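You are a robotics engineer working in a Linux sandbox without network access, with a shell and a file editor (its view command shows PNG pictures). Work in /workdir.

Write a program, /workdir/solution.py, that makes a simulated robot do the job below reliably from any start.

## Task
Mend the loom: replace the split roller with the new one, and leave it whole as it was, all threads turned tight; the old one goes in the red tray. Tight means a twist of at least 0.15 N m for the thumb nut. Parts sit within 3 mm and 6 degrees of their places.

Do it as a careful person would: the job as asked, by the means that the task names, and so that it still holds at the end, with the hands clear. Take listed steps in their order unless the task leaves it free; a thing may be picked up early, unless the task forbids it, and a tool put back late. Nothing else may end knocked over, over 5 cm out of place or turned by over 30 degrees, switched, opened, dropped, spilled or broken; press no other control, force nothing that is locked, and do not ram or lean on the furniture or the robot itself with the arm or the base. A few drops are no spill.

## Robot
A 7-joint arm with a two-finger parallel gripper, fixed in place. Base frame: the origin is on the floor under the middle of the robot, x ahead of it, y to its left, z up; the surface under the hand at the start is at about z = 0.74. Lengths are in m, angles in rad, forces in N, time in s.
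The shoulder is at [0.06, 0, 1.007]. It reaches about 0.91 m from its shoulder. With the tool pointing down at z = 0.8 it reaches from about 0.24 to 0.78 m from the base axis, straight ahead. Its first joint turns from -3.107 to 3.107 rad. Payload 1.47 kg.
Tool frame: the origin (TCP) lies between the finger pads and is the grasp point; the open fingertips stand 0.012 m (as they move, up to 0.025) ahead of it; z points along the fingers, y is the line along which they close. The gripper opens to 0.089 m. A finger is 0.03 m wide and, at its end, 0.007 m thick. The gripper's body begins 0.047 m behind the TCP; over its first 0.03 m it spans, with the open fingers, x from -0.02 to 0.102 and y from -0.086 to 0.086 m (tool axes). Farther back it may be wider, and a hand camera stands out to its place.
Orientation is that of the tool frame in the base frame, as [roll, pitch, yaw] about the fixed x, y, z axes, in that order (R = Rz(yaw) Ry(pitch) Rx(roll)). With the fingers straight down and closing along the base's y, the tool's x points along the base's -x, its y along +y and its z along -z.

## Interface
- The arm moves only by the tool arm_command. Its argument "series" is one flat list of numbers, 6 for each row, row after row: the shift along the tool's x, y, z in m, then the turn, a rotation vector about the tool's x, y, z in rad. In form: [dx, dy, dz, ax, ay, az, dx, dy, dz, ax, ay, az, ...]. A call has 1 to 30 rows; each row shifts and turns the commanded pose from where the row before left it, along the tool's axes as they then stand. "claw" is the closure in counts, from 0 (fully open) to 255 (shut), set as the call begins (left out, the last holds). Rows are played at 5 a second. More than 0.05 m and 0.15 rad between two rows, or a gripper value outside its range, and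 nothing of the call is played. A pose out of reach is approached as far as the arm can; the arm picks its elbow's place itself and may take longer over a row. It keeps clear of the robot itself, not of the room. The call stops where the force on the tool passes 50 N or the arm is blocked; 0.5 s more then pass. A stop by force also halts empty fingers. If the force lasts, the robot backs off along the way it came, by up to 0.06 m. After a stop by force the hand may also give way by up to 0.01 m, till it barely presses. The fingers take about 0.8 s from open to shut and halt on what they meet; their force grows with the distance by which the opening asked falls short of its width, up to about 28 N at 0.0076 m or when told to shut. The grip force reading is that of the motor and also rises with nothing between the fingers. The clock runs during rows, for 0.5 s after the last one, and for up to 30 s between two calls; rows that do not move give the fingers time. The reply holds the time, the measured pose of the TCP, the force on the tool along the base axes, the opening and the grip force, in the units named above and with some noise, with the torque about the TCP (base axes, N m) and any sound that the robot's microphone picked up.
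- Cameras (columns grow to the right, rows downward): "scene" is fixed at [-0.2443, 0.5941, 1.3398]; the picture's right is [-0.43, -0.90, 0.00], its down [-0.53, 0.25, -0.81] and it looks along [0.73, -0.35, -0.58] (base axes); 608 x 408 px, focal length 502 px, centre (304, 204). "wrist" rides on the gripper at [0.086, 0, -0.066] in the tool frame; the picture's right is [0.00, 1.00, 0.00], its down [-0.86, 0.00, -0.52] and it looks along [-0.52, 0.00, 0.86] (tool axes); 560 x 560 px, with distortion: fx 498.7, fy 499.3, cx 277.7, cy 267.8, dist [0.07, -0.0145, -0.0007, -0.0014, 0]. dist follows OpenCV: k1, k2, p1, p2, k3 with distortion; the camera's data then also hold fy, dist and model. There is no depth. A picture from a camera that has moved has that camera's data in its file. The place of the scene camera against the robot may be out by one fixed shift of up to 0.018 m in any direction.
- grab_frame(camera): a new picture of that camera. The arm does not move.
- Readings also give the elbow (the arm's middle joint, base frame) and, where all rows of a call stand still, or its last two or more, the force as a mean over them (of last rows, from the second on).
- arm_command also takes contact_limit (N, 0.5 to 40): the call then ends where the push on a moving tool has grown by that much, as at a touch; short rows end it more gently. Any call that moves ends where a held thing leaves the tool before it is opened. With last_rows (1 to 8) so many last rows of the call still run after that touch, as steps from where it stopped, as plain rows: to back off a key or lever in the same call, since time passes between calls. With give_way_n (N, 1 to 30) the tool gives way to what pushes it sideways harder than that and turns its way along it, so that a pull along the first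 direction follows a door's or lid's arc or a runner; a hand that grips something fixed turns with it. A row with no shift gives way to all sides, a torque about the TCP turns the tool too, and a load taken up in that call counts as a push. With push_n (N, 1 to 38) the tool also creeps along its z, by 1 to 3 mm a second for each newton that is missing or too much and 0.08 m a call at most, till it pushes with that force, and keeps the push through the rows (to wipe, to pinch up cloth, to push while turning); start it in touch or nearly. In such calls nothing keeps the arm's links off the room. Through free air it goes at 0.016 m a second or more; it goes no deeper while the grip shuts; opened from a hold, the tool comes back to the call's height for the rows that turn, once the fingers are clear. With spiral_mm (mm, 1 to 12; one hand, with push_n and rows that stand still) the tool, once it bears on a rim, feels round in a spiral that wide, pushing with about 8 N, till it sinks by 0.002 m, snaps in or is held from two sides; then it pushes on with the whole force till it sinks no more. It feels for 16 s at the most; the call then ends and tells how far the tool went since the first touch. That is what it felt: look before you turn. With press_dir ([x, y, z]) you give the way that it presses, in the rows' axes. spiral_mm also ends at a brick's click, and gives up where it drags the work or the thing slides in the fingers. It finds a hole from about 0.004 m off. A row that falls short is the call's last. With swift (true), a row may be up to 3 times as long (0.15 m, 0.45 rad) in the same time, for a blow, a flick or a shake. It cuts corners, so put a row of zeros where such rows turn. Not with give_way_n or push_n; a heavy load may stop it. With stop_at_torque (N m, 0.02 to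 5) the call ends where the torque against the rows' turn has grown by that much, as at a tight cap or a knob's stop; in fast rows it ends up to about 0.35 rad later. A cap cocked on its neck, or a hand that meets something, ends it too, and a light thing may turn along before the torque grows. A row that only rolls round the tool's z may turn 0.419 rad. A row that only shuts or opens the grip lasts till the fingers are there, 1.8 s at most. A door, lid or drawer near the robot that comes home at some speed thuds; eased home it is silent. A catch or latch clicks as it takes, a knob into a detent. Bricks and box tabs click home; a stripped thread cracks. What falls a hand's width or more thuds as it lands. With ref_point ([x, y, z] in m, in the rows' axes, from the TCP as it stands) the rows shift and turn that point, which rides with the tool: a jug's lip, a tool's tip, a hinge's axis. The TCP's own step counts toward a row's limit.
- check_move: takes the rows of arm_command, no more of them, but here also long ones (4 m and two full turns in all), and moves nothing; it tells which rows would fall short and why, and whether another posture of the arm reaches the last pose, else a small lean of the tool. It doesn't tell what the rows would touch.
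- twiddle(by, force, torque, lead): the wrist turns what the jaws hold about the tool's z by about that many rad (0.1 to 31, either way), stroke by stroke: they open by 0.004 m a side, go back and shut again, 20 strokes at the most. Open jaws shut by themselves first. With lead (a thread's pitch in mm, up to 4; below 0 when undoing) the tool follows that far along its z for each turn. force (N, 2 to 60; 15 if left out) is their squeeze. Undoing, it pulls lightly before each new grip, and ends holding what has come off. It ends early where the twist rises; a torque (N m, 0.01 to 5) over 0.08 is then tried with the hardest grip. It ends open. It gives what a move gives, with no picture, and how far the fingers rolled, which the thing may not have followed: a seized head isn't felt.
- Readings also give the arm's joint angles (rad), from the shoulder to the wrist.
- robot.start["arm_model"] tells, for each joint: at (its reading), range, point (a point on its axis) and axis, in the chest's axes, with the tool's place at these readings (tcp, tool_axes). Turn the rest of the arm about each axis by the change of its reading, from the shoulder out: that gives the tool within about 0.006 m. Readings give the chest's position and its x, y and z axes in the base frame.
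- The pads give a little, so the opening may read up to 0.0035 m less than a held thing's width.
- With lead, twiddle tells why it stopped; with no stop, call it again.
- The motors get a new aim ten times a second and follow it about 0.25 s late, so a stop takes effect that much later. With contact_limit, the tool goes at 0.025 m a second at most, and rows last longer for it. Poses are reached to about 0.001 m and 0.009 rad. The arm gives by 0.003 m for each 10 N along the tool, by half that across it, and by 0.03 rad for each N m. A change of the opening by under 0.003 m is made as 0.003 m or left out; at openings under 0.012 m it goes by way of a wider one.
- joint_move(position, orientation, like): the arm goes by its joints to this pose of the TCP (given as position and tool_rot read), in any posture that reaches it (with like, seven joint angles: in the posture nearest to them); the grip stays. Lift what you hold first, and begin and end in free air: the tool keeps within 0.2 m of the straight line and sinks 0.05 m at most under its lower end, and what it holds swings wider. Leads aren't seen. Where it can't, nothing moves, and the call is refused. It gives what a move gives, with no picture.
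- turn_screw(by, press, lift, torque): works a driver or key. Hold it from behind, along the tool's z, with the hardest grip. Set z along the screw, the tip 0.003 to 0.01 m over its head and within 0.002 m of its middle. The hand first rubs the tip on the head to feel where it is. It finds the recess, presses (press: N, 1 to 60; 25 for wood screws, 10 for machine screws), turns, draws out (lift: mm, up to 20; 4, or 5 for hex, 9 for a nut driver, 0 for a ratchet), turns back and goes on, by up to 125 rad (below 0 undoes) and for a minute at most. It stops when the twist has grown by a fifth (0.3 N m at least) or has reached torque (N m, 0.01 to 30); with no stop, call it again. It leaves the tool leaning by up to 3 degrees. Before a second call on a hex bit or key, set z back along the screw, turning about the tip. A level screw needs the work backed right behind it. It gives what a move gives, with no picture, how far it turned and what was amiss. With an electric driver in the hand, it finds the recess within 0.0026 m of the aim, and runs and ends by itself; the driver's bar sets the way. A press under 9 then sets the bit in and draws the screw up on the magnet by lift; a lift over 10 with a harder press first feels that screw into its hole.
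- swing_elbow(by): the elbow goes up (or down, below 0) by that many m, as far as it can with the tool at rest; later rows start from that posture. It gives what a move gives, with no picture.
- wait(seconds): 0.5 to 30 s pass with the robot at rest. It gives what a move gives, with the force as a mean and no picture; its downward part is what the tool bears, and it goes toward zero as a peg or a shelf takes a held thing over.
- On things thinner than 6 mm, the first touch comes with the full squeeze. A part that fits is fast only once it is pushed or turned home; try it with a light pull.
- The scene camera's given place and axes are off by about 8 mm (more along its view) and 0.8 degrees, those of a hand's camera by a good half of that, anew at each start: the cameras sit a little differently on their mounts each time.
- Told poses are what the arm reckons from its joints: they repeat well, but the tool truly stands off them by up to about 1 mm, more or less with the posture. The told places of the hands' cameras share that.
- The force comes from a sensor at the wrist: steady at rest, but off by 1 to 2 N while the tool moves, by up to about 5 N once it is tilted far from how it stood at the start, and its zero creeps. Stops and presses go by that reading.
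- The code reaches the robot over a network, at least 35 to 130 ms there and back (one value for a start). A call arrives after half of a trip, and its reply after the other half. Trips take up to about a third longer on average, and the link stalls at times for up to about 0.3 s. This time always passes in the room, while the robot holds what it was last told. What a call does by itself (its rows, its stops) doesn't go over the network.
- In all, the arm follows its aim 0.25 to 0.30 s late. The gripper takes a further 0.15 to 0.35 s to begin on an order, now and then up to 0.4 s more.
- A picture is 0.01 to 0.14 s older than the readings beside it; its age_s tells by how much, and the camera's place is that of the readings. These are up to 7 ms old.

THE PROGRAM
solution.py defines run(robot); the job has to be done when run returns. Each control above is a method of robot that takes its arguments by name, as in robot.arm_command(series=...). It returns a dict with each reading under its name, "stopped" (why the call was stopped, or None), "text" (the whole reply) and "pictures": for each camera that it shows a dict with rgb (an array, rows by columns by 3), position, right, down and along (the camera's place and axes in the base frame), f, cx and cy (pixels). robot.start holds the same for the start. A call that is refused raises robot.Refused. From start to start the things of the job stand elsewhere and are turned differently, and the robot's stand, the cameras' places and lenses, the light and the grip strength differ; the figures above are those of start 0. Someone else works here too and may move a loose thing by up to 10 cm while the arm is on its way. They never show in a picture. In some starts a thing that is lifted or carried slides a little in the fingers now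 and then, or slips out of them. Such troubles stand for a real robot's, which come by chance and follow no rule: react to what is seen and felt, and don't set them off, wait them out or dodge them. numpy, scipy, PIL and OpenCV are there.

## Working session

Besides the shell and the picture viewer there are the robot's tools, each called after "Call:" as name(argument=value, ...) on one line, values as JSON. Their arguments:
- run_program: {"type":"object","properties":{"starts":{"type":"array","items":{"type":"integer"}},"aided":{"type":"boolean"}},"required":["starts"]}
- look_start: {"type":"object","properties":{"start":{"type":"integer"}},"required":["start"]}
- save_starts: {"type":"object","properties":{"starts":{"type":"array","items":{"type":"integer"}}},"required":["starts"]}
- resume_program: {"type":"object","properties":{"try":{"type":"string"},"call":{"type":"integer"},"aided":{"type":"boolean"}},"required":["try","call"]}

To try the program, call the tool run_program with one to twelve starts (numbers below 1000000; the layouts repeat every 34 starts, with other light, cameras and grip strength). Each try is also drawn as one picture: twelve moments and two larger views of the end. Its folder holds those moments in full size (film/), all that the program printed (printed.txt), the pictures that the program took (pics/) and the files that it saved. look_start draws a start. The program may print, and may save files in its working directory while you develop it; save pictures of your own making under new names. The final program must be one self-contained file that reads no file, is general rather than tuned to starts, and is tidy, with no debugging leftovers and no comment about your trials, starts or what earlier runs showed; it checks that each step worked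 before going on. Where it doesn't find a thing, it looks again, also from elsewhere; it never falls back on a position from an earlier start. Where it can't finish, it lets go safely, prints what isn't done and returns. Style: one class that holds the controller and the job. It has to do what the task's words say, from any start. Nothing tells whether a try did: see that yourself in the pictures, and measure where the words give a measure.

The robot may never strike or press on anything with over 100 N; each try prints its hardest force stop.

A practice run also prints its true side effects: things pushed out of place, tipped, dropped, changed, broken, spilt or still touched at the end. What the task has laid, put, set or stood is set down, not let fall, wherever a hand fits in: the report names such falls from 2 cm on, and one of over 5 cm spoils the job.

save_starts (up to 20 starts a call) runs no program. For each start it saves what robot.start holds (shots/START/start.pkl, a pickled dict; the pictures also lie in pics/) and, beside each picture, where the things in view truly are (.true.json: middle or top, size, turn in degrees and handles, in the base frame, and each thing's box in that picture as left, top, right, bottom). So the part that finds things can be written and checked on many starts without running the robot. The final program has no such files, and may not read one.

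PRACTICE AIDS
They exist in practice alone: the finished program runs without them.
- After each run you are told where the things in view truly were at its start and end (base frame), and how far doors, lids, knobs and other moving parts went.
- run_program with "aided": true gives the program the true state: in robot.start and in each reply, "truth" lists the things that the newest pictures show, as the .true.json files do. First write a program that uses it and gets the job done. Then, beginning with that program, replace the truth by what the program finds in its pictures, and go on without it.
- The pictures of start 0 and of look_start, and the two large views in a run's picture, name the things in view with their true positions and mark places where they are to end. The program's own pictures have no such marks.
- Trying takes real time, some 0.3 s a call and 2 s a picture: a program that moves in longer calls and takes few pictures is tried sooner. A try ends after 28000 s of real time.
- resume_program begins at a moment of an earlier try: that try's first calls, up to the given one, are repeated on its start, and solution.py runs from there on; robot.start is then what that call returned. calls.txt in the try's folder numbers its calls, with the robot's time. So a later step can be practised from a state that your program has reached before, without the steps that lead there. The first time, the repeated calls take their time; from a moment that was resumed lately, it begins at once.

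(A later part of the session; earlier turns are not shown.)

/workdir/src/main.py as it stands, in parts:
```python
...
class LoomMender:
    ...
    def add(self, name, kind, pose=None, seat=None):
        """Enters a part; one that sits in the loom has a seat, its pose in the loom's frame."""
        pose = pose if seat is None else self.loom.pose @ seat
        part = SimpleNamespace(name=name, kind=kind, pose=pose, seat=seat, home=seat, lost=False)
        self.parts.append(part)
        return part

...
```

```bash
cd /workdir && sed -n 760,1090p src/main.py
```

```text
                found.append((self.fit([view], parts, [5 * MM, 5 * MM, 10 * MM, 0, 0, 0.03], shift=4), self.loom.pose))
        support, pose = max(found, key=by_score)
        self.place_loom(frame(pose[:3, 3] * [1, 1, 0] + (height - 62 * MM) * Z, pose[:3, :3]) if support > 0.5 else found[0][1])
        return support > 0.5

    def track_loom(self, view):
        """Brings the loom's pose up to date; raises Trouble if the picture does not show it near where it was."""
        before = self.loom.pose
        if self.fit([view], self.assembly(), [5 * MM, 5 * MM, 0.1 * MM, 0, 0, 0.03], shift=22) < 0.3:
            self.place_loom(before)
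            self.loom.lost = True
            raise Trouble("the loom is not where it was")

    def find_loom(self):
        yaw = heading(self.loom.pose[:3, 0])
        for view in self.overviews(self.loom.pose[:3, 3]):
            if self.recognise_loom(view, yaw):
                self.loom.lost = False
                return
        raise Trouble("the loom is not to be found")

    def examine(self, part):
        """Looks closely, from several sides, at where the part seems to be; tells whether it is there."""
        target = apply(part.pose, LOOKS[part.kind].level * Z)
        sides = [(side * np.pi / 2, 0) for side in SIDES if part is not self.tray] + [(0, CAMERA_TILT)]
        return self.recognise([self.look(target, 0.27, self.outward(target) + yaw, tilt) for yaw, tilt in sides], part)

    def find(self, part):
        """Searches for a loose part: where it was last, then all over the board and round it."""
        last = None if part.pose is None else np.r_[part.pose[:2, 3], self.felt()]
        part.pose, part.lost = None, True
        for view in self.overviews(last):
            if self.recognise([view], part) and self.examine(part):
                part.lost = False
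                return
        raise Trouble(f"the {part.name} is not to be found")

    def refresh(self, part):
        """Makes sure of where a loose part is."""
        last = part.pose
        if not self.examine(part):
            part.pose = last
            self.find(part)

    def darkness(self, views, end):
        """How much darker the roller at that end of the loom is than the bare wood of the cheeks beside it."""
        def brightness(points):
            points = apply(self.loom.pose, np.array(points) * [end, 1, 1] * MM)
            greys = [lookup(view.rgb, self.project(view, points)[None])[0, self.visible(view, points, self.assembly())]
                     for view in views]
            return np.log(np.median(np.vstack(greys)))
        return brightness(list(product((132, 142), (-58, -52, 52, 58), [62]))) - brightness(list(product((117, 120, 123), range(-36, 37, 8), [55])))

    def survey(self):
        """Finds all things, and works out from several sides of the loom how the camera truly sits on the hand."""
        self.parts, self.loom = [], None
        self.find_board()
        self.move(lifted(self.aim, max(0, self.felt() + 0.3 - self.aim[2, 3])))
        self.loom = self.add("loom", "frame", self.board.pose)
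        rollers = {end: self.add("roller", "roller", seat=frame(np.array([120 * end, 0, 41]) * MM)) for end in SIDES}
        self.bars = {end: self.add("spring bar", "bar", seat=frame(np.array([94 * end, 0, 62]) * MM)) for end in SIDES}
        self.nuts = {(end, side): self.add("thumb nut", "nut", seat=frame(np.array([94 * end, 55 * side, 74]) * MM))
                     for end, side in product(SIDES, SIDES)}
        overviews = self.overviews()
        views = [next(overviews) for _ in range(3)]
        if not self.recognise_loom(views[1], heading(self.board.pose[:3, 0])):
            self.find_loom()
        self.end = max(SIDES, key=lambda end: self.darkness(views, end))
        target = apply(self.loom.pose, np.array([94 * self.end, 0, 62]) * MM)
        sides = [(np.pi / 2, 0), (0, CAMERA_TILT), (0, 0.1), (-np.pi / 2, 0)]
        close = [self.look(target, 0.22, heading(self.board.pose[:3, 1]) + yaw, tilt) for yaw, tilt in sides]
        if self.fit(views + close, self.assembly(), [0.02, 0.02, 0.01, 0, 0, 0.05], 22, [5 * MM] * 3 + [0.01] * 3) < 0.5:
            raise Trouble("the loom does not look the same from all sides")
        self.board.pose[2, 3] = self.felt()
        self.fit(views, [self.board], [0.03, 0.03, 0, 0, 0, 0.03], shift=50)
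        self.old = rollers[self.end]
        self.old.name = "split roller"
        self.tray, self.new = self.add("tray", "tray"), self.add("new roller", "roller")
        for part, pictures in ((self.tray, views), (self.new, views[::-1])):
            if not (any(self.recognise([view], part) for view in pictures) and (part is self.tray or self.examine(part))):
                self.find(part)
        self.new.home = self.old.home

    def check(self, view, part):
        """Brings a part's pose up to date; raises Trouble if the picture does not show it near where it was."""
        if part.seat is not None:
            self.track_loom(view)
        elif not self.confirm([view], part, self.slack(part)):
            part.lost = True
            raise Trouble(f"the {part.name} is not where it was")

    def sits(self, view, part, seat):
        """Whether the picture shows the part at that seat in the loom."""
        before, part.pose = part.pose, self.loom.pose @ seat
        support = self.confirm([view], part, [2 * MM, 2 * MM, 2 * MM, 0.03, 0, 0.03], shift=4)
        miss = row_of(inverse(self.loom.pose @ seat) @ part.pose)
        part.pose = before
        return bool(support) and np.all(abs(miss[:3]) < np.array([2.5, 3.5, 2.5]) * MM)

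    def relocate(self, part):
        """Finds a lost part again; it may have fallen into its seat."""
        if part is self.loom:
            return self.find_loom()
        taken = any(other.seat is not None and other.home is part.home for other in self.others(part))
        if part.home is not None and not taken:
            seat = lifted(part.home, THREAD_TURNS * LEAD * (part.kind == "nut"))
            last, part.pose = part.pose, None
            view = self.look(apply(self.loom.pose, seat[:3, 3]), 0.22, tilt=0.2)
            part.pose = last
            self.track_loom(view)
            if self.sits(view, part, seat):
                part.seat, part.pose, part.lost = seat, self.loom.pose @ seat, False
                return
        self.find(part)

    # ---------------------------------------------------------------- choosing grasps

    def grip_of(self, kind, pitch, depth, offset=0, play=16):
        """The tool's pose in the part's frame, pitched about the line along which the fingers close."""
        handling, axes = HANDLING[kind], downward(np.pi / 2) @ turn(pitch * DEGREE * Y)
        cost = abs(pitch) / 8 + abs(offset) / 16 + (handling.depths[0] - depth) / 3 + (play < 16) / 2
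        if kind != "roller":
            depth -= 15 * abs(np.sin(pitch * DEGREE))
        spot = handling.level * Z + offset * MM * Y
        return Grip(cost, frame(spot - (finger_reach(handling.width) - depth * MM) * axes[:, 2], axes), handling.width + play * MM)

    def equivalents(self, kind, pose):
        """The poses, each with a cost, in which a part looks the same as in this one."""
        if kind == "roller":
            across = unit(np.cross(pose[:3, 1], Z))
            pose = frame(pose[:3, 3], np.column_stack([across, pose[:3, 1], np.cross(across, pose[:3, 1])]))
            return [(abs(roll) / 8, pose @ spin(yaw * Z) @ spin(roll * DEGREE * Y))
                    for roll in range(-32, 33, 4) for yaw in (0, np.pi)]
        step = 180 if kind == "bar" else 30 if abs(pose[2, 2]) > 0.99 else 360
        return [(0, pose @ spin(yaw * DEGREE * Z)) for yaw in range(0, 360, step)]

    def awkwardness(self, tool, points, part):
        """What it costs to work with the tool at this pose: infinite if it is out of reach or meets something."""
        spare = min(self.spare_reach(pose) for pose in (tool, tool @ CLEAR, lifted(tool, HANDLING[part.kind].entry + 12 * MM)))
        roll = abs(self.coordinates(tool)[6] - self.outward(tool[:3, 3]))
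        # Leaning far outward, the hand would pass through the line of the forearm and flip the wrist.
        lean = tool[:2, 2] @ unit((tool[:3, 3] - self.shoulder)[:2])
        if spare < 6 * MM or roll > 2.75 or lean > 0.6 or self.wrist(tool)[2] < self.felt() + 0.1:
            return np.inf
        room = self.clearance(np.vstack([apply(tool, points), apply(tool @ HOVER, points)]), 5 * MM, part)
        if room < -0.5 * MM:
            return np.inf
        failures = sum(np.allclose(tool[:3], pose[:3], atol=[0.2, 0.2, 0.2, 5 * MM]) for pose in self.failed)
        return roll / 3 + max(0, 2 - spare / (10 * MM)) + 5 - room / MM + 5 * failures

    def easiest(self, part, grip, poses, limit=np.inf):
        """Of the part's poses, each with a cost, the one that is cheapest with this grip: its cost and the pose."""
        points, best = hand_points(grip.opening, HANDLING[part.kind].width), (limit, None)
        options = [(cost + more, twin) for cost, pose in poses for more, twin in self.equivalents(part.kind, pose)]
        for cost, pose in sorted(options, key=by_score):
            if cost < best[0]:
                best = min(best, (cost + self.awkwardness(pose @ grip.pose, points, part), pose), key=by_score)
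        return best

    def grips(self, kind):
        handling = HANDLING[kind]
        return [self.grip_of(kind, *choice) for choice in product(handling.pitches, handling.depths, handling.offsets, (16, 8))]

    def tipping_grips(self, nut, target):
        """Grips on a tipped nut with which it can be turned back to that tilt (degrees), the fingers off the ground."""
        tilt, handling, grips = tilt_of(nut.pose), HANDLING["nut"], []
        change = round(tilt / DEGREE - target)
        head = inverse(nut.pose) @ levelled(nut.pose @ frame(handling.level * Z))
        choices = product((90, 270), range(-28, 67, 4)) if change else product(range(0, 360, 15), (0, 14, -14, 28))
        for (yaw, first), shift, play in product(choices, np.arange(-12, 13, 3) * MM, (16, 8)):
            last = first + change * np.sign(180 - yaw)
            ends = ((head_height(tilt), first * DEGREE), (head_height(target * DEGREE), last * DEGREE))
            depth = min((level - 1.5 * MM + shift * np.sin(pitch) - 15 * MM * abs(np.sin(pitch))) / np.cos(pitch)
                        for level, pitch in ends)
            if depth > 0 and -28 <= last <= 66:
                axes = downward(yaw * DEGREE) @ turn(first * DEGREE * Y)
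                pose = head @ frame(axes @ [shift, 0, depth - finger_reach(handling.width)], axes)
                cost = max(abs(first), abs(last)) / 15 + (shift / (7 * MM)) ** 2 + max(0, 2 - depth / (3 * MM))
                grips.append(Grip(cost + (play < 16), pose, handling.width + play * MM))
        return grips

    def plan(self, part, goals, grips):
        """The grip that best suits both where the part is and one of the goals, with the pose to take it in, or None."""
        best = np.inf, None
        for grip in sorted(grips, key=lambda grip: grip.cost):
            here, pose = self.easiest(part, grip, [(grip.cost, part.pose)], best[0])
            if pose is not None:
                cost, goal = self.easiest(part, grip, [(here + cost, goal) for cost, goal in goals], best[0])
                if goal is not None:
                    best = cost, (grip, pose)
        return best[1]

    def parking(self, part):
        """Free places on the felt along the board's near edge, and for the bar on the loom's base; the nearer the cheaper."""
        points, rest = filling(SHAPES[part.kind], (5, 5, 2)), HANDLING[part.kind].rest
        spots = [(self.board.pose @ frame((x, -0.1, rest), turn(np.pi / 2 * Z)), self.board) for x in np.arange(-0.26, 0.27, 0.02)]
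        if part.kind == "bar":
            spots.append((lifted(self.loom.pose, LOOM_BASE), self.loom))
        return [(np.linalg.norm((pose - part.pose)[:2, 3]) / 0.05, pose) for pose, ground in spots
                if self.room(apply(pose, points), self.others(part, self.board, ground)) > 25 * MM]

    def tipped_parking(self, nut, tilt):
        """The free places for a nut that is to lie at that tilt (degrees), pointing any way."""
        if not tilt:
            return self.parking(nut)
        tipped = frame(head_height(tilt * DEGREE) * Z, turn(-tilt * DEGREE * X)) @ frame(-HANDLING["nut"].level * Z)
        turns = [spin(yaw * DEGREE * Z) for yaw in range(0, 360 if tilt < 175 else 1, 30)]
        return [(cost, pose @ way @ tipped) for cost, pose in self.parking(nut)[::2] for way in turns]

    def plan_rescue(self, part):
        """Free places for a fallen part, and the plan to take it there; a tipped nut is turned toward upright if it can be."""
        tilt = tilt_of(part.pose) / DEGREE
        if part.kind != "nut" or tilt < 20:
            places = self.parking(part)
            return places, self.plan(part, places, self.grips(part.kind))
        for target in [stage for stage in NUT_STAGES if 15 < tilt - stage < 85] + [tilt]:
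            places = self.tipped_parking(part, target)
            chosen = self.plan(part, places, self.tipping_grips(part, target))
            if chosen:
                break
        return places, chosen

    def in_tray(self):
        return [(abs(x) / 10, self.tray.pose @ frame(np.array([x, 0, 18]) * MM)) for x in (0, -12, 12)]

    # ---------------------------------------------------------------- handling

    def approach(self, part, grip, goal):
        """Hovers with open fingers over where the part is to be gripped and, unless it is hidden, checks that it is there."""
        self.grip = grip
        self.travel(self.pulled_in(goal @ HOVER), claw=self.claw(grip.opening))
        view, points = self.snap(), apply(part.pose, filling(SHAPES[part.kind], (3, 3, 2)))
        in_sight, unhidden = (self.visible(view, points, parts).sum() for parts in ([], self.others(part, self.board)))
        if part.seat is not None or unhidden > 0.6 * in_sight:
            self.check(view, part)

    def reach_in(self, part, goal):
        self.move(goal @ CLEAR)
        self.feel(goal, 3 * MM)
        if np.linalg.norm(self.tool()[:3, 3] - goal[:3, 3]) > 3.5 * MM:
            part.lost = part.seat is None
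            self.failed.append(goal)
            raise Trouble(f"the fingers met something on their way to the {part.name}")

    def close_on(self, part):
        self.play([STILL], claw=255)
        tipped = part.kind == "nut" and tilt_of(part.pose) > 0.3
        if not -(11 if tipped else 3) * MM < self.reading["grip_width"] - HANDLING[part.kind].width < 3 * MM:
            part.lost = part.seat is None
            self.failed.append(self.aim)
            raise Trouble(f"the fingers did not close on the {part.name}")

    def hold(self, part):
        """Notes that the part now rides in the fingers, which have centred it between them."""
        seen = row_of(self.grip.pose @ inverse(self.tool()) @ part.pose)
        self.in_hand = inverse(self.grip.pose) @ pose_of(seen * [0, 1, 1, 1, 0, 0])
        self.held, part.seat = part, None
        if part.kind == "nut" and tilt_of(part.pose) < 0.1:
            self.measure_grip(self.snap())

    def take(self, part, chosen):
        """Grips a part as planned and lifts it clear."""
        if not chosen:
            part.lost = part.seat is None
            raise Trouble(f"there is no way to grip the {part.name}")
        grip, planned = chosen
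        twin = inverse(part.pose) @ planned
        self.approach(part, grip, planned @ grip.pose)
        pose = part.pose @ twin
        self.reach_in(part, pose @ grip.pose)
        self.close_on(part)
        entry = HANDLING[part.kind].entry * (part.seat is not None)
        part.pose = pose
        self.hold(part)
        if self.feel(lifted(self.aim, entry + 8 * MM), 4 * MM, limit=5):
            raise Trouble(f"the {part.name} does not come up")

    def pick(self, part, goals, grips=None):
        """Takes up a part with a grip that suits the goals; if there is none, it is first moved to a handier place."""
        grips = grips or self.grips(part.kind)
        chosen = self.plan(part, goals, grips)
        if not chosen:
            self.take(part, self.plan(part, self.parking(part), self.grips(part.kind)))
            self.set_down(self.parking(part))
            chosen = self.plan(part, goals, grips)
        self.take(part, chosen)

    def measure_grip(self, view):
        """Measures in a picture how the held part sits in the fingers; returns how far that is from what was thought."""
        part, before, fits = self.held, self.in_hand, []
        long = part.kind != "nut"
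        slack = [0.5 * MM, 5 * MM, 5 * MM * long, 0.2 * long, 0, 0.005 * long]
        for slide in np.arange(-48, 49, 12) * MM if long else [0]:
            part.pose = view.tool @ before @ frame(slide * Y)
            fits.append((self.fit([view], [part], slack, shift=40) + 0.08 * (slide == 0), part.pose))
        part.pose = max(fits, key=by_score)[1]
        self.in_hand = inverse(view.tool) @ part.pose
        return np.linalg.norm((self.in_hand - before)[:3, 3])

    def check_grip(self, view):
        """Raises Trouble if the held part has slid too far to be put in; of a nut, a picture does not tell which way."""
        part = self.held
        slid = self.measure_grip(view) > (1.3 if part.kind == "nut" else 12) * MM
        if slid or self.reading["grip_width"] < HANDLING[part.kind].width - 3 * MM:
            raise Trouble(f"the {part.name} has slid in the fingers")

    def easiest_goal(self, goals):
        goal = self.easiest(self.held, self.grip._replace(pose=inverse(self.in_hand)), goals)[1]
        if goal is None:
            raise Trouble(f"the {self.held.name} cannot be put in place as it is held")
        return goal

    def carry(self, goal, height):
        """Carries the held part to that height over the goal and takes a picture."""
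        self.travel(lifted(goal, height) @ inverse(self.in_hand))
        return self.snap()

    def let_go(self):
        self.held = None
        self.play([STILL], claw=self.claw(self.grip.opening))
        above = self.pulled_in(self.aim @ HOVER)
        self.move(self.aim @ CLEAR, above, above)

    def set_down(self, goals):
        """Lowers the held part at one of the goals till it rests, and lets go."""
        part, goal = self.held, self.easiest_goal(goals)
        view = self.carry(goal, 30 * MM)
        if part.kind != "nut":
            self.measure_grip(view)
        above = goal @ inverse(self.in_hand)
        rests = self.feel(lifted(above, 6 * MM), 3 * MM) or self.feel(lifted(above, -12 * MM), 1.2 * MM)
```

```bash
cd /workdir && sed -n 1090,1400p src/main.py; cat build.py
```

```text
        rests = self.feel(lifted(above, 6 * MM), 3 * MM) or self.feel(lifted(above, -12 * MM), 1.2 * MM)
        if not rests or self.tool()[2, 3] > above[2, 3] + 15 * MM:
            raise Trouble(f"the {part.name} did not come to rest where it should")
        self.let_go()
        part.pose = goal
        part.lost = tilt_of(goal) > 0.7 or not self.confirm([self.snap()], part, self.slack(part), shift=22)

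    def insert(self, goal):
        """Lowers the held part into its place in the loom, and checks by its depth that it has gone in."""
        part, entry = self.held, HANDLING[self.held.kind].entry
        seat = inverse(self.loom.pose) @ goal
        for probe in PROBES:
            if not probe.any():
                view = self.carry(self.loom.pose @ seat, entry + 12 * MM)
                self.check_grip(view)
                self.track_loom(view)
            goal = self.loom.pose @ seat @ frame(probe) @ inverse(self.in_hand)
            self.move(lifted(goal, entry + 5 * MM), lifted(goal, entry + 5 * MM))
            touched = self.feel(lifted(goal, -6 * MM), 0.7 * MM if part.kind == "nut" else 1.3 * MM)
            if touched and self.tool()[2, 3] < goal[2, 3] + min(entry / 2, 8 * MM):
                return
            self.move(lifted(goal, entry + 5 * MM), stride=10 * MM)
        raise Trouble(f"the {part.name} does not go into its place")

    # ---------------------------------------------------------------- turning nuts

    def nut_pose(self, place, roll):
        """The pose of an upright nut in which the gripping hand's camera stands at roll from straight outward."""
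        return frame(place, turn((self.outward(place) + roll - np.pi / 2) * Z))

    def stroke_for(self, nut):
        """The hand's pitch (degrees) and the sweep (rad) with which the nut can be turned on its stud."""
        place = apply(self.loom.pose, nut.home[:3, 3] + 25 * MM * Z)
        for pitch, sweep in STROKES:
            tools = [self.nut_pose(place, side * sweep * DEGREE / 2) @ self.nut_grip(pitch, 0).pose for side in SIDES]
            if min(self.spare_reach(tool) for tool in tools) > 10 * MM:
                return pitch, sweep * DEGREE
        raise Trouble("a thumb nut is out of reach")

    def nut_grip(self, pitch, rise):
        """A grip for turning a nut that stands so high over its seat; it keeps the fingertips well above the spring."""
        depth = min(2 + rise / MM + 9 * np.sin(pitch * DEGREE), HANDLING["nut"].depths[0])
        return self.grip_of("nut", pitch, depth, offset=6 * bool(pitch), play=12)

    def rise(self, nut):
        return nut.seat[2, 3] - nut.home[2, 3]

    def roll(self, nut):
        return self.coordinates(self.tool(), self.reading["joint angles"][6])[6] - self.outward(nut.pose[:3, 3])

    def screw_rows(self, angle, rise, pace=0.41):
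        """Rows that turn the hand about the axis of the nut that it grips, anticlockwise from above."""
        leans = abs(self.grip.pose[2, 2]) < 0.9999
        count = int(abs(angle) / (min(pace, 0.14) if leans else pace)) + 1
        screw = frame(rise / count * Z, turn(angle / count * Z))
        return [row_of(inverse(self.grip.pose) @ screw @ self.grip.pose)] * count

    def twist(self, nut, angle, pace=0.41, **options):
        """Turns the gripped nut along its thread; returns how far it got."""
        before = self.roll(nut)
        self.play(self.screw_rows(angle, LEAD * angle / FULL_TURN, pace), **options)
        turned = self.roll(nut) - before
        if nut.seat is not None:
            nut.seat = lifted(nut.seat, LEAD * turned / FULL_TURN)
            nut.seat[2, 3] = np.clip(nut.seat[2, 3], nut.home[2, 3], nut.home[2, 3] + THREAD_TURNS * LEAD)
            nut.pose = self.loom.pose @ nut.seat
        return turned

    def grip_nut(self, nut, pitch, roll):
        """Comes to a nut on its stud and grips it, with the hand at that roll."""
        grip = self.nut_grip(pitch, self.rise(nut))
        self.approach(nut, grip, self.nut_pose(nut.pose[:3, 3], roll) @ grip.pose)
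        self.stud = nut.pose[:2, 3]
        self.reach_in(nut, self.nut_pose(nut.pose[:3, 3], roll) @ grip.pose)
        self.idle_torque = self.reading["ft_torque"][2]
        self.close_on(nut)

    def regrip(self, nut, pitch, roll):
        """Lets go of the nut, turns the hand above it to that roll and grips it again.

        The hand keeps to one axis unless the nut is clearly off it: following each picture would walk the loom along.
        """
        self.play([STILL], claw=self.claw(self.grip.opening))
        self.play([np.r_[12 * MM * self.grip.pose[2, :3], 0, 0, 0]] + self.screw_rows(roll - self.roll(nut), 0) + [STILL])
        self.track_loom(self.snap())
        if np.linalg.norm(nut.pose[:2, 3] - self.stud) > 3.5 * MM:
            self.stud = nut.pose[:2, 3]
        self.grip = self.nut_grip(pitch, self.rise(nut))
        self.move(self.nut_pose(np.r_[self.stud, nut.pose[2, 3]], roll) @ self.grip.pose, stride=6 * MM)
        self.idle_torque = self.reading["ft_torque"][2]
        self.close_on(nut)

    def held_by_thread(self):
        """Pulls lightly on the gripped nut; if it does not come, the hand goes back down."""
        before = self.aim
        if self.feel(lifted(before, 5 * MM), 0.6 * MM):
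            self.play(self.rows_through([before]))
            return True
        return False

    def unscrew(self, nut):
        """Turns a nut till it comes off its stud, and holds it."""
        pitch, sweep = self.stroke_for(nut)
        self.grip_nut(nut, pitch, -sweep / 2)
        for _ in range(int((THREAD_TURNS + 4) * FULL_TURN / sweep)):
            if self.twist(nut, sweep) < sweep / 2:
                raise Trouble("the thumb nut does not turn")
            if self.rise(nut) > (THREAD_TURNS - 0.1) * LEAD and not self.held_by_thread():
                self.held, self.in_hand, nut.seat = nut, inverse(self.grip.pose), None
                self.move(lifted(self.aim, 8 * MM))
                return
            self.regrip(nut, pitch, -sweep / 2)
        raise Trouble("the thumb nut does not come off")

    def start_thread(self, nut, pitch, sweep):
        """Sets the held nut on its stud and turns it till the thread holds it."""
        seat = lifted(nut.home, THREAD_TURNS * LEAD)
        for _ in range(3):
            self.insert(self.nut_pose(apply(self.loom.pose, seat[:3, 3]), sweep / 2))
            turned = self.twist(nut, -sweep, stop_at_torque=0.15)
            if self.held_by_thread():
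                self.held, nut.seat = None, lifted(seat, LEAD * turned / FULL_TURN)
                nut.pose = self.loom.pose @ nut.seat
                self.stud = nut.pose[:2, 3]
                return
            self.move(lifted(self.aim, 8 * MM))
        raise Trouble("the thumb nut's thread does not take")

    def nip(self, nut):
        """Turns on in small steps for as long as the nut resists; tells whether it has taken the full twist."""
        twists = []
        while len(twists) < 3 or (twists[-1] > 0.06 and len(twists) < 10):
            self.twist(nut, -0.045)
            twists.append(self.reading["ft_torque"][2] - self.idle_torque)
            if twists[-1] > TIGHT + 0.03 or (len(twists) > 1 and min(twists[-2:]) > TIGHT):
                return True
        return np.median(twists[-4:]) > 0.8 * TIGHT

    def tighten(self, nut, pitch, sweep):
        """Runs the gripped nut down, briskly while it is far from its seat, and nips it up."""
        for _ in range(80):
            left = self.roll(nut) + sweep / 2
            if left < 0.15:
                self.regrip(nut, pitch, sweep / 2)
                left = sweep
            to_seat = self.rise(nut) / LEAD * FULL_TURN - 1.5
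            if to_seat > 0.5:
                self.twist(nut, -min(left, to_seat), stop_at_torque=0.12)
            else:
                self.twist(nut, -left, pace=0.1, stop_at_torque=0.12)
            if self.reading["stopped"] and self.nip(nut):
                return
        raise Trouble("the thumb nut does not get tight")

    # ---------------------------------------------------------------- the job

    def lay_aside(self, part):
        """Lays a part that has fallen on something, or tipped over, upright in a free place."""
        bar = self.bars[self.end]
        for _ in range(8):
            if part.lost:
                self.find(part)
            height = part.pose[2, 3] - HANDLING[part.kind].rest
            if tilt_of(part.pose) < 0.02 and min(abs(height - level) for level in self.grounds(part)) < 2 * MM:
                return
            places, chosen = self.plan_rescue(part)
            if not chosen and bar.seat is not None and all(self.nuts[self.end, side].seat is None for side in SIDES):
                self.take_off(bar)
            else:
                self.take(part, chosen)
                self.set_down(places)
        raise Trouble(f"the {part.name} does not stay upright")

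    def grounds(self, part):
        return [self.felt(), self.felt() - BOARD_THICKNESS] + [self.felt() + LOOM_BASE] * (part.kind == "bar")

    def take_off(self, part):
        """Takes a nut or the bar off the loom and lays it aside."""
        if part.seat is not None:
            if part.kind == "nut":
                self.unscrew(part)
            else:
                self.pick(part, self.parking(part))
            self.set_down(self.parking(part))
        self.lay_aside(part)

    def scrap(self, roller):
        """Lays a roller in the tray, unless it lies there."""
        self.refresh(self.tray)
        if not self.lies_in_tray(roller):
            self.pick(roller, self.in_tray())
            self.set_down(self.in_tray())
            self.refresh(self.tray)
        self.check(self.snap(), roller)
        if not self.lies_in_tray(roller):
            raise Trouble(f"the {roller.name} is not in the tray")
        roller.lost = False

    def lies_in_tray(self, roller):
        ends = apply(inverse(self.tray.pose) @ roller.pose, [-64 * MM * Y, 64 * MM * Y])
        return np.all(abs(ends) < np.array([47, 84, 24]) * MM)

    def put_in(self, part):
        """Puts the roller or the bar in its place in the loom."""
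        if part.seat is None:
            self.pick(part, [(0, self.loom.pose @ part.home)])
            self.insert(self.easiest_goal([(0, self.loom.pose @ part.home)]))
            self.let_go()
            part.lost, view = True, self.snap()
            part.pose = self.loom.pose @ part.home
            self.track_loom(view)
            if not self.sits(view, part, part.home):
                raise Trouble(f"the {part.name} does not sit right")
            part.seat, part.lost = part.home, False

    def fasten(self, nut):
        """Puts a nut on its stud, unless it is there, and turns it tight."""
        pitch, sweep = self.stroke_for(nut)
        if nut.seat is None:
            self.lay_aside(nut)
            self.put_in(self.bars[self.end])
            self.pick(nut, [(0, self.loom.pose @ lifted(nut.home, THREAD_TURNS * LEAD))], [self.nut_grip(pitch, np.inf)])
            self.start_thread(nut, pitch, sweep)
            self.regrip(nut, pitch, sweep / 2)
        else:
            self.grip_nut(nut, pitch, min(sweep / 2, 1.0))
        self.tighten(nut, pitch, sweep)
        self.let_go()
        view = self.snap()
        self.track_loom(view)
        if not self.sits(view, nut, nut.home):
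            self.take_off(nut)
            raise Trouble("the thumb nut jammed before it was down on the bar")
        nut.seat = nut.home

    def inspect(self):
        """Looks once more at the tray and the mended end, which leaves the hand high above them."""
        self.scrap(self.old)
        view = self.look(self.bars[self.end].pose[:3, 3], 0.27, tilt=0.2)
        self.track_loom(view)
        wrong = [part.name for part in (self.new, self.bars[self.end], *(self.nuts[self.end, side] for side in SIDES))
                 if not self.sits(view, part, part.home)]
        if wrong:
            raise Trouble("not seen in place: " + ", ".join(wrong))

    def stand_clear(self):
        """Sets down what the hand holds, opens it and lifts it clear."""
        self.aim = self.tool()
        if self.held:
            self.move(lifted(self.aim, 10 * MM))
            self.unwind()
            tilt = self.rest_of(self.held) if self.held.kind == "nut" else 0
            self.set_down(self.tipped_parking(self.held, tilt))
        elif self.grip and self.aim[2, 3] < self.felt() + LOOM_HEIGHT + 30 * MM:
            self.let_go()
        self.unwind()
        self.move(self.raised(self.aim))

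    def persist(self, action, *parts):
        """Does a step; after trouble it stands clear, finds what is lost and tries again."""
        trouble = None
        for _ in range(ATTEMPTS):
            try:
                if trouble:
                    self.stand_clear()
                self.unwind()
                for part in self.parts:
                    if part.lost and action != self.survey:
                        self.relocate(part)
                return action(*parts)
            except (Trouble, self.robot.Refused) as latest:
                trouble = latest
                print(f"Trying again: {trouble}.")
        raise trouble

    def mend(self):
        left = ["find the loom and its parts", "mend the loom"]
        try:
            self.persist(self.survey)
            bar = self.bars[self.end]
            order = sorted(SIDES, key=lambda side: np.linalg.norm((self.loom.pose @ self.nuts[self.end, side].home)[:2, 3]))
            near, far = (self.nuts[self.end, side] for side in order)
            steps = [("take off the near thumb nut", self.take_off, near),
                     ("take off the far thumb nut", self.take_off, far),
                     ("take off the spring bar", self.take_off, bar),
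                     ("lay the split roller in the tray", self.scrap, self.old),
                     ("put in the new roller", self.put_in, self.new),
                     ("put back the spring bar", self.put_in, bar),
                     ("screw on the far thumb nut", self.fasten, far),
                     ("screw on the near thumb nut", self.fasten, near),
                     *(("tighten a thumb nut at the other end", self.fasten, self.nuts[-self.end, side]) for side in order),
                     ("check the result", self.inspect)]
            for number, (_, action, *parts) in enumerate(steps):
                left = [title for title, *_ in steps[number:]]
                self.persist(action, *parts)
            print("The loom is mended.")
        except (Trouble, self.robot.Refused) as trouble:
            print(f"Stopped: {trouble}. Not done: {'; '.join(left)}.")
            try:
                self.stand_clear()
            except (Trouble, self.robot.Refused) as trouble:
                print(f"The hand is not clear: {trouble}.")


def run(robot):
    LoomMender(robot).mend()
import sys,pickle,base64
s=open('src/main.py').read()
if len(sys.argv)>1 and sys.argv[1]=='final':
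    open('solution.py','w').write(s); sys.exit()
res,calls=None,0
if len(sys.argv)>1:
    b=open(sys.argv[1],'rb').read(); calls=pickle.loads(b)[0]; res=base64.b64encode(b).decode(); print('resume at call',calls)
open('solution.py','w').write(s+f'\nRESUME={res!r}\nCALLS0={calls}\n'+open('src/dev.py').read())
```

```bash
cd /workdir && cat turnstat.py; python turnstat.py '030_*' | head -60; ls runs | tail -12; cat src/dev.py
```

```text
import glob,pickle,sys,numpy as np
for run in sorted(sum([glob.glob('runs/'+a) for a in sys.argv[1:]],[])):
    vs=sorted(glob.glob(run+'/v*.pkl')); out={}
    for f in vs[-6:]:
        d=pickle.load(open(f,'rb')); T=d['truth']
        loom=[t for t in T if t['name']=='loom frame']
        for t in T:
            if t['name']=='thumb nut' and loom and (t['centre'][1]-t['centre'][0])>(loom[0]['centre'][1]-loom[0]['centre'][0]): out[t['centre'][0]>loom[0]['centre'][0]-0.066]=t['yaw']+45
    print(run[9:],list(out.values()),end='; ')
start102 [-23.0, -22.0]; start103 [-21.0, -23.0]; start104 [-22.0, -22.0]; start105 [-19.0, -23.0]; start106 [-22.0, -26.0]; start107 [-20.0, -21.0]; start108 [-22.0, -24.0]; start109 [-20.0, -22.0]; start110 [-20.0, -22.0]; start111 [-23.0, -26.0]; 029_start32
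029_start33
030_start102
030_start103
030_start104
030_start105
030_start106
030_start107
030_start108
030_start109
030_start110
030_start111


# ------------------------------------------------------------------ development wrapper (not part of the final program)
import copy, pickle, time, traceback
np.set_printoptions(suppress=True, precision=1, linewidth=220)
SKIP = ('time_s','position','tool_rot','wrist_force','ft_torque','grip_width','grasp_force','joint angles','elbow','chest position','chest axes',"joints allow a turn about the tool's z of",'mean force')
class Spy:
    def __init__(s, robot):
        s.robot, s.start, s.Refused, s.calls, s.n, s.truth, s.t = robot, robot.start, robot.Refused, CALLS0, 0, [], 0
        s.log = open('log.txt', 'w')
    def say(s, *a):
        print(f'[{s.calls} {s.t:.0f}s]', *a, file=s.log, flush=True)
    def arm_command(s, **k):
        r = s.robot.arm_command(**k); s.calls += 1; s.t = r['time_s']
        extra = [l[:60] for l in r['text'].split('\n') if l.split(':')[0] not in SKIP and l.strip()]
        o = {a: b for a, b in k.items() if a != 'series'}
        s.say('      .', len(k['series']) // 6, o or '', np.array(r['position']) * 1000, 'F', r.get('mean force', r['wrist_force']), 'T', r['ft_torque'][2], 'w', r['grip_width'], 'q7', r['joint angles'][6], 'Q' + str(np.round(r['joint angles'], 1)) if max(abs(r['joint angles'][2]), abs(r['joint angles'][4])) > 0.9 else '', extra or '')
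        return r
    def joint_move(s, **k):
        r = s.robot.joint_move(**k); s.calls += 1; s.say(' ! joint_move joint_move', r['stopped']); return r
    def swing_elbow(s, **k):
        r = s.robot.swing_elbow(**k); s.calls += 1; s.say('   swing_elbow', r['stopped'], np.array(r['position']) * 1000, 'Q' + str(np.round(r['joint angles'], 1)), r['time_s'] - s.t, r['text'][:150].replace('\n', ' | ')); return r
    def grab_frame(s, **k):
        r = s.robot.grab_frame(**k); s.calls += 1; s.n += 1; s.truth = r.get('truth', [])
        return r
NAMES = {'frame': ['loom frame'], 'bar': ['spring bar'], 'nut': ['thumb nut'], 'roller': ['roller', 'split roller'], 'tray': ['red tray'], 'board': ['green project board']}
MID = {'frame': .0415, 'bar': .009, 'nut': .008, 'roller': 0, 'tray': .011, 'board': -.004}
class Dev(LoomMender):
    def state(s):
        return {k: v for k, v in s.__dict__.items() if k != 'robot'}
    def err(s, part):
        if part.pose is None: return None
        c = apply(part.pose, MID[part.kind] * Z)
        T = [np.array(t['centre']) for t in s.robot.truth if t['name'] in NAMES[part.kind] and 'centre' in t]
        return (c - min(T, key=lambda t: np.linalg.norm(t - c))) * 1000 if T else None
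    def snap(s):
        v = super().snap(); v.n = s.robot.n
        d = dict(lens={**v.lens, 'rgb': cv2.imencode('.jpg', v.lens['rgb'][..., ::-1], [cv2.IMWRITE_JPEG_QUALITY, 97])[1]}, opening=v.opening, truth=s.robot.truth,
                 parts=[vars(p) for p in s.parts], error=s.camera_error, mount=s.mount, in_hand=s.in_hand, held=[i for i, p in enumerate(s.parts) if p is s.held])
        pickle.dump(d, open(f'v{s.robot.n:03d}.pkl', 'wb')); s.robot.say('    snap', s.robot.n)
        return v
    def fit(s, views, parts, slack, *a, **k):
        b = parts[0].pose; r = super().fit(views, parts, slack, *a, **k)
        if not getattr(s, 'quiet', 0): s.robot.say('    fit', [v.n for v in views], parts[0].kind, len(parts), round(float(r), 2), 'moved', row_of(inverse(b) @ parts[0].pose) * 1000, 'err', s.err(parts[0]))
        return r
    def measure_grip(s, view):
        b = s.in_hand; s.quiet = 1; r = super().measure_grip(view); s.quiet = 0
        s.robot.say('    in hand vs aim', row_of(inverse(b) @ s.in_hand) * 1000, s.held.kind, 'err', s.err(s.held))
        return r
    def recognise(s, views, part):
        s.quiet = 1; t = time.process_time(); r = super().recognise(views, part); s.quiet = 0
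        s.robot.say('    recognise', [v.n for v in views], part.name, r and ('at', (part.pose[:3, 3] * 1000).round(1), 'tilt', round(float(np.degrees(tilt_of(part.pose))), 1), 'err', s.err(part)), 'cpu', round(time.process_time() - t, 1))
        return r
    def move(s, *a, **k):
        super().move(*a, **k); lag = row_of(inverse(s.aim) @ s.tool()) * 1000
        if np.linalg.norm(lag[:3]) > 1.3: s.robot.say('    LAG', lag)
def traced(name):
    def f(s, *a, **k):
        s.robot.say(' >', name, *[x.name for x in a if hasattr(x, 'name')]); t = time.process_time()
        try: r = getattr(LoomMender, name)(s, *a, **k)
        except Trouble as e: s.robot.say(' !', name, e); raise
        if name == 'plan' and r: s.robot.say('   plan', round(r[0].cost, 2), row_of(r[0].pose @ inverse(frame(axes=downward(np.pi / 2)))) * 1000, r[0].opening, 'spin', round(float(np.degrees(np.arcsin(r[1][2, 0]))), 1), 'cpu', round(time.process_time() - t, 1))
        elif isinstance(r, (bool, float, np.floating, np.bool_)) or name == 'stroke_for': s.robot.say('   =', name, r)
        return r
    f.__name__ = name; setattr(Dev, name, f)
for n in 'survey find find_loom relocate plan pick take set_down insert unscrew start_thread tighten held_by_thread sits darkness stand_clear stroke_for let_go nip examine lay_aside'.split(): traced(n)
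def persist(s, action, *parts):
    s.count = getattr(s, 'count', 0) + 1
    if s.count < getattr(s, 'skip_to', 0) or s.count > (getattr(s, 'stop_after', None) or 99): return
    pickle.dump((s.robot.calls, s.count, {k: v for k, v in s.state().items() if k not in ('grip', 'reading')}), open(f'state{s.count}.pkl', 'wb'))
    s.robot.say('STEP', s.count, action.__name__, *[p.name for p in parts])
    return LoomMender.persist(s, action, *parts)
Dev.persist = persist
def run(robot):
    d = Dev(Spy(robot))
    if RESUME:
        import base64
        _, count, st = pickle.loads(base64.b64decode(RESUME))
        st.pop('aim'); d.__dict__.update(st); d.count, d.skip_to = 0, count
    try: d.mend()
    except Exception: print(traceback.format_exc()[-1500:])
    d.robot.say('END')
```

```bash
cd /workdir && for r in 030_start106 030_start111 030_start104; do echo == $r; awk '/STEP 10/{f=1} /STEP 12/{f=0} f' runs/$r/log.txt | grep -E "STEP|nip|stop_at|claw': 255|^\[[0-9]+ [0-9]+s\] +\. 1 " | cut -c1-210 | head -40; done; cat runs/030_start106/printed.txt | head -60
```

```text
== 030_start106
[382 686s] STEP 10 fasten thumb nut
[387 694s]       . 1 {'claw': 255} [412.1 406.7 858.8] F [0.91, -0.31, 0.36] T 0.0 w 0.0248 q7 -0.935  
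[388 695s]       . 30 {'stop_at_torque': 0.12} [412.  406.7 858.8] F [0.7, -0.5, 0.2] T 0.06 w 0.0243 q7 -0.742  ['stopped in row 3: the torque grew by the amount asked; the c']
[388 695s]  > nip thumb nut
[389 696s]       . 1  [412.  406.7 858.8] F [0.3, -0.3, 0.3] T 0.24 w 0.0243 q7 -0.7  
[390 697s]       . 1  [412.  406.7 858.8] F [0.7, -0.7, 0.3] T 0.2 w 0.0243 q7 -0.656  
[391 698s]       . 1  [412.  406.7 858.8] F [0.3, -0.4, 0.4] T 0.26 w 0.0243 q7 -0.616  
[391 698s]    = nip True
[392 699s]       . 1 {'claw': 149} [412.  406.7 858.8] F [0.56, -0.5, 0.36] T -0.01 w 0.0365 q7 -0.606  
[394 701s] STEP 11 fasten thumb nut
[399 708s]       . 1 {'claw': 255} [490.8 483.8 858.6] F [0.7, -0.55, 0.54] T 0.0 w 0.0248 q7 -0.911  
[400 710s]       . 30 {'stop_at_torque': 0.12} [490.7 483.7 858.6] F [0.5, -0.4, 0.5] T 0.05 w 0.0248 q7 -0.73  ['stopped in row 3: the torque grew by the amount asked; the c']
[400 710s]  > nip thumb nut
[401 711s]       . 1  [490.7 483.7 858.6] F [1.0, -0.9, 0.2] T 0.16 w 0.0243 q7 -0.689  
[402 711s]       . 1  [490.7 483.7 858.6] F [0.3, -0.8, 0.3] T 0.16 w 0.0243 q7 -0.651  
[403 712s]       . 1  [490.7 483.7 858.6] F [0.5, -0.8, 0.4] T 0.18 w 0.0243 q7 -0.613  
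[404 713s]       . 1  [490.7 483.7 858.6] F [0.2, -0.6, 0.2] T 0.21 w 0.0243 q7 -0.569  
[405 714s]       . 1  [490.7 483.7 858.6] F [0.8, -0.9, 0.4] T 0.3 w 0.0248 q7 -0.532  
[405 714s]    = nip True
[406 715s]       . 1 {'claw': 149} [490.8 483.7 858.5] F [0.38, -0.41, 0.37] T -0.02 w 0.0367 q7 -0.524  
== 030_start111
[387 714s] STEP 10 fasten thumb nut
[392 722s]       . 1 {'claw': 255} [304.5 442.3 858.6] F [1.16, 1.47, 1.02] T 0.0 w 0.0247 q7 -0.991  
[393 724s]       . 30 {'stop_at_torque': 0.12} [304.6 442.6 858.6] F [0.7, 0.8, 0.9] T -0.08 w 0.0239 q7 -0.737  ['stopped in row 4: the torque grew by the amount asked; the c']
[393 724s]  > nip thumb nut
[394 725s]       . 1  [304.6 442.6 858.6] F [0.5, 0.3, 0.9] T 0.11 w 0.0239 q7 -0.703  
[395 726s]       . 1  [304.6 442.6 858.6] F [0.0, 0.7, 0.8] T 0.16 w 0.0239 q7 -0.661  
[396 726s]       . 1  [304.7 442.6 858.6] F [0.1, 0.6, 0.8] T 0.18 w 0.0239 q7 -0.618  
[397 727s]       . 1  [304.7 442.6 858.6] F [0.1, 0.6, 1.1] T 0.21 w 0.0239 q7 -0.574  
[398 728s]       . 1  [304.8 442.7 858.6] F [0.3, 0.7, 0.9] T 0.24 w 0.0239 q7 -0.529  
[399 729s]       . 1  [304.8 442.7 858.6] F [0.7, 0.3, 0.9] T 0.33 w 0.0239 q7 -0.487  
[399 729s]    = nip True
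[400 730s]       . 1 {'claw': 149} [304.8 442.7 858.6] F [0.23, 0.45, 0.82] T 0.01 w 0.0372 q7 -0.478  
[402 732s] STEP 11 fasten thumb nut
[407 740s]       . 1 {'claw': 255} [382.5 519.4 859.2] F [0.76, 1.15, 1.0] T -0.04 w 0.0243 q7 -0.995  
[408 742s]       . 30 {'stop_at_torque': 0.12} [382.7 519.6 859.2] F [0.4, 0.8, 1.1] T -0.1 w 0.0239 q7 -0.775  ['stopped in row 4: the torque grew by the amount asked; the c']
[408 742s]  > nip thumb nut
[409 742s]       . 1  [382.7 519.6 859.2] F [0.3, 0.0, 1.1] T 0.16 w 0.0239 q7 -0.744  
[410 743s]       . 1  [382.7 519.6 859.2] F [0.6, 0.4, 0.8] T 0.18 w 0.0239 q7 -0.702  
[411 744s]       . 1  [382.8 519.7 859.2] F [0.4, 0.3, 0.9] T 0.2 w 0.0239 q7 -0.654  
[412 745s]       . 1  [382.8 519.7 859.2] F [0.6, 0.2, 0.6] T 0.23 w 0.0239 q7 -0.618  
[413 746s]       . 1  [382.9 519.7 859.2] F [-0.1, 0.4, 0.8] T 0.23 w 0.0239 q7 -0.578  
[414 747s]       . 1  [383.  519.7 859.1] F [0.2, 0.4, 0.5] T 0.24 w 0.0239 q7 -0.532  
[415 748s]       . 1  [383.  519.7 859.1] F [0.6, 0.2, 0.7] T 0.33 w 0.0243 q7 -0.494  
[415 748s]    = nip True
[416 749s]       . 1 {'claw': 149} [383.  519.7 859.2] F [0.19, 0.25, 0.7] T 0.01 w 0.0372 q7 -0.485  
== 030_start104
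[437 782s] STEP 10 fasten thumb nut
[442 790s]       . 1 {'claw': 255} [383.7 508.1 859.5] F [-0.32, 0.03, -0.14] T -0.03 w 0.0241 q7 -0.939  
[443 792s]       . 30 {'stop_at_torque': 0.12} [383.6 508.  859.5] F [-0.3, 0.4, -0.4] T -0.06 w 0.0241 q7 -0.775  ['stopped in row 3: the torque grew by the amount asked; the c']
[443 792s]  > nip thumb nut
[444 792s]       . 1  [383.6 508.  859.5] F [-0.3, 0.0, -0.5] T 0.13 w 0.0241 q7 -0.742  
[445 793s]       . 1  [383.6 508.  859.5] F [0.1, 0.4, -0.3] T 0.18 w 0.0241 q7 -0.702  
[446 794s]       . 1  [383.6 508.  859.5] F [-0.3, 0.3, -0.5] T 0.23 w 0.0241 q7 -0.663  
[447 795s]       . 1  [383.6 508.1 859.5] F [0.5, 0.2, -0.2] T 0.23 w 0.0241 q7 -0.618  
[448 796s]       . 1  [383.6 508.1 859.4] F [-0.1, 0.1, 0.0] T 0.26 w 0.0241 q7 -0.581  
[449 796s]       . 1  [383.6 508.2 859.4] F [0.1, 0.2, 0.0] T 0.29 w 0.0241 q7 -0.536  
[449 796s]    = nip True
[450 798s]       . 1 {'claw': 149} [383.6 508.2 859.5] F [-0.05, 0.01, -0.28] T 0.01 w 0.0371 q7 -0.527  
[452 799s] STEP 11 fasten thumb nut
[457 807s]       . 1 {'claw': 255} [460.1 589.3 860. ] F [-0.67, -0.05, -0.09] T 0.01 w 0.0241 q7 -0.998  
[458 808s]       . 22 {'stop_at_torque': 0.12} [460.6 589.5 860. ] F [0.2, -0.6, -0.2] T -0.06 w 0.0241 q7 -0.848  ['stopped in row 3: the torque grew by the amount asked; the c']
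[458 808s]  > nip thumb nut
[459 809s]       . 1  [460.7 589.5 860. ] F [0.8, 0.7, -0.3] T 0.13 w 0.0241 q7 -0.806  
[460 810s]       . 1  [460.9 589.5 860. ] F [0.6, 0.4, -0.1] T 0.14 w 0.0241 q7 -0.766  
[461 811s]       . 1  [460.8 589.7 859.9] F [0.6, 0.3, -0.2] T 0.16 w 0.0241 q7 -0.723  
[462 812s]       . 1  [460.9 589.7 859.9] F [0.6, 0.2, -0.2] T 0.2 w 0.0241 q7 -0.681  
[463 812s]       . 1  [461.1 589.7 859.9] F [0.5, 0.4, 0.1] T 0.26 w 0.0241 q7 -0.637  
[464 813s]       . 1  [461.2 589.7 859.9] F [0.4, 0.1, -0.2] T 0.28 w 0.0241 q7 -0.592  
[464 813s]    = nip True
[465 814s]       . 1 {'claw': 149} [461.2 589.7 860. ] F [0.11, 0.28, -0.43] T 0.01 w 0.0371 q7 -0.583  
The loom is mended.
```

```bash
cd /workdir && cp src/main.py src/main_v5.py && awk 'length>120{print NR": "length": "$0}' src/main.py; python - <<'E'
import ast,re
s=open('src/main.py').read()
t=ast.parse(s)
names=set()
for n in ast.walk(t):
    if isinstance(n,(ast.FunctionDef,ast.ClassDef)): names.add(n.name)
    if isinstance(n,ast.Name) and isinstance(n.ctx,ast.Store): names.add(n.id)
    if isinstance(n,ast.Attribute) and isinstance(n.ctx,ast.Store): names.add(n.attr)
    if isinstance(n,ast.arg): names.add(n.arg)
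for n in sorted(names):
    if len(re.findall(r'\b'+n+r'\b',s))<2: print('unused',n)
# per-function unused locals
for f in ast.walk(t):
    if isinstance(f,ast.FunctionDef):
        st={n.id for n in ast.walk(f) if isinstance(n,ast.Name) and isinstance(n.ctx,ast.Store)}|{a.arg for a in f.args.args}
        ld={n.id for n in ast.walk(f) if isinstance(n,ast.Name) and isinstance(n.ctx,ast.Load)}
        u=st-ld-{'_','self'}
        if u: print(f.name,u)
E
```

```text
208: 124:     return np.vstack([filling(blocks[:2], (16, 5, 3)), filling(blocks[2:], (5, 3, 4)), filling([body, wrist], (10, 10, 4))])
214: 125:     + [block(end * np.array(xs), (46 * side, 64 * side), (18, top)) for end, side, (xs, top) in product(SIDES, SIDES, CHEEK)]
226: 121: EXTENTS = {kind: np.max([abs(solid.centre) + solid.half for solid in solids], axis=0) for kind, solids in SHAPES.items()}
354: 121:         own = [solid._replace(half=solid.half + 1.5 * MM) for solid in fingers(view.opening, finger_reach(view.opening))]
402: 126:         slack tells how far off the first part may be along and about its levelled axes, camera_slack the same for the camera.
413: 122:             return np.concatenate([((self.project(view, apply(moved, points), view.told @ error) - found) * across).sum(1)
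418: 134:             pairs = [(view, apply(inverse(motion(state)), points), *self.matches(view, points, ways, tolerance, shift * (number < 2)))
427: 125:                 change = -np.linalg.solve(weighted @ slopes + np.eye(len(free)), weighted @ miss + state[free] / slack[free])
446: 122:         return self.coloured(lookup(view.rgb, self.project(view, points)[None]), part.kind).mean() if len(points) else 0.0
475: 121:         real, imaginary = (cv2.GaussianBlur(layer.astype(np.float32), (0, 0), 0.8) for layer in (field.real, field.imag))
504: 126:             angles = product([0], [0] if kind == "tray" else range(-48, 49, 12), range(-36, 37, 18) if kind == "bar" else [0])
530: 121:                 if not self.buried(part) and (part.kind != "roller" or any(self.has_ring(view, part) for view in views)):
551: 124:         return points[:, 2].min() < self.felt() - BOARD_THICKNESS - 5 * MM or self.room(points, self.others(part)) < -5 * MM
574: 121:         """How far a part that lies loose may be off; a roller also rests askew, on a batten or over the board's edge."""
610: 123:                 # After a touch the arm's own aim stays on the line of the rows; after other stops it is where the tool is.
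613: 127:                 self.aim, done = on_line if "force on the tool changed" in str(self.reading["stopped"]) else self.tool(), False
661: 122:         return self.pulled_in(lifted(pose, max(0, self.felt() + LOOM_HEIGHT + 15 * MM - apply(pose, points)[:, 2].min())))
717: 123:             _, labels, stats, _ = cv2.connectedComponentsWithStats(cv2.morphologyEx(mask, cv2.MORPH_OPEN, np.ones((3, 3))))
762: 128:         self.place_loom(frame(pose[:3, 3] * [1, 1, 0] + (height - 62 * MM) * Z, pose[:3, :3]) if support > 0.5 else found[0][1])
811: 148:         return brightness(list(product((132, 142), (-58, -52, 52, 58), [62]))) - brightness(list(product((117, 120, 123), range(-36, 37, 8), [55])))
831: 121:         if self.fit(views + close, self.assembly(), [0.02, 0.02, 0.01, 0, 0, 0.05], 22, [5 * MM] * 3 + [0.01] * 3) < 0.5:
839: 122:             if not (any(self.recognise([view], part) for view in pictures) and (part is self.tray or self.examine(part))):
884: 131:         return Grip(cost, frame(spot - (finger_reach(handling.width) - depth * MM) * axes[:, 2], axes), handling.width + play * MM)
898: 127:         spare = min(self.spare_reach(pose) for pose in (tool, tool @ CLEAR, lifted(tool, HANDLING[part.kind].entry + 12 * MM)))
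921: 128:         return [self.grip_of(kind, *choice) for choice in product(handling.pitches, handling.depths, handling.offsets, (16, 8))]
942: 121:         """The grip that best suits both where the part is and one of the goals, with the pose to take it in, or None."""
953: 126:         """Free places on the felt along the board's near edge, and for the bar on the loom's base; the nearer the cheaper."""
955: 131:         spots = [(self.board.pose @ frame((x, -0.1, rest), turn(np.pi / 2 * Z)), self.board) for x in np.arange(-0.26, 0.27, 0.02)]
970: 127:         """Free places for a fallen part, and the plan to take it there; a tipped nut is turned toward upright if it can be."""
988: 126:         """Hovers with open fingers over where the part is to be gripped and, unless it is hidden, checks that it is there."""
1048: 121:         """Measures in a picture how the held part sits in the fingers; returns how far that is from what was thought."""
1060: 121:         """Raises Trouble if the held part has slid too far to be put in; of a nut, a picture does not tell which way."""
1173: 122:         self.play([np.r_[12 * MM * self.grip.pose[2, :3], 0, 0, 0]] + self.screw_rows(roll - self.roll(nut), 0) + [STILL])
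1311: 121:             self.pick(nut, [(0, self.loom.pose @ lifted(nut.home, THREAD_TURNS * LEAD))], [self.nut_grip(pitch, np.inf)])
1370: 124:             order = sorted(SIDES, key=lambda side: np.linalg.norm((self.loom.pose @ self.nuts[self.end, side].home)[:2, 3]))
1380: 124:                      *(("tighten a thumb nut at the other end", self.fasten, self.nuts[-self.end, side]) for side in order),
unused __init__
unused run
start_thread {'pitch'}
```

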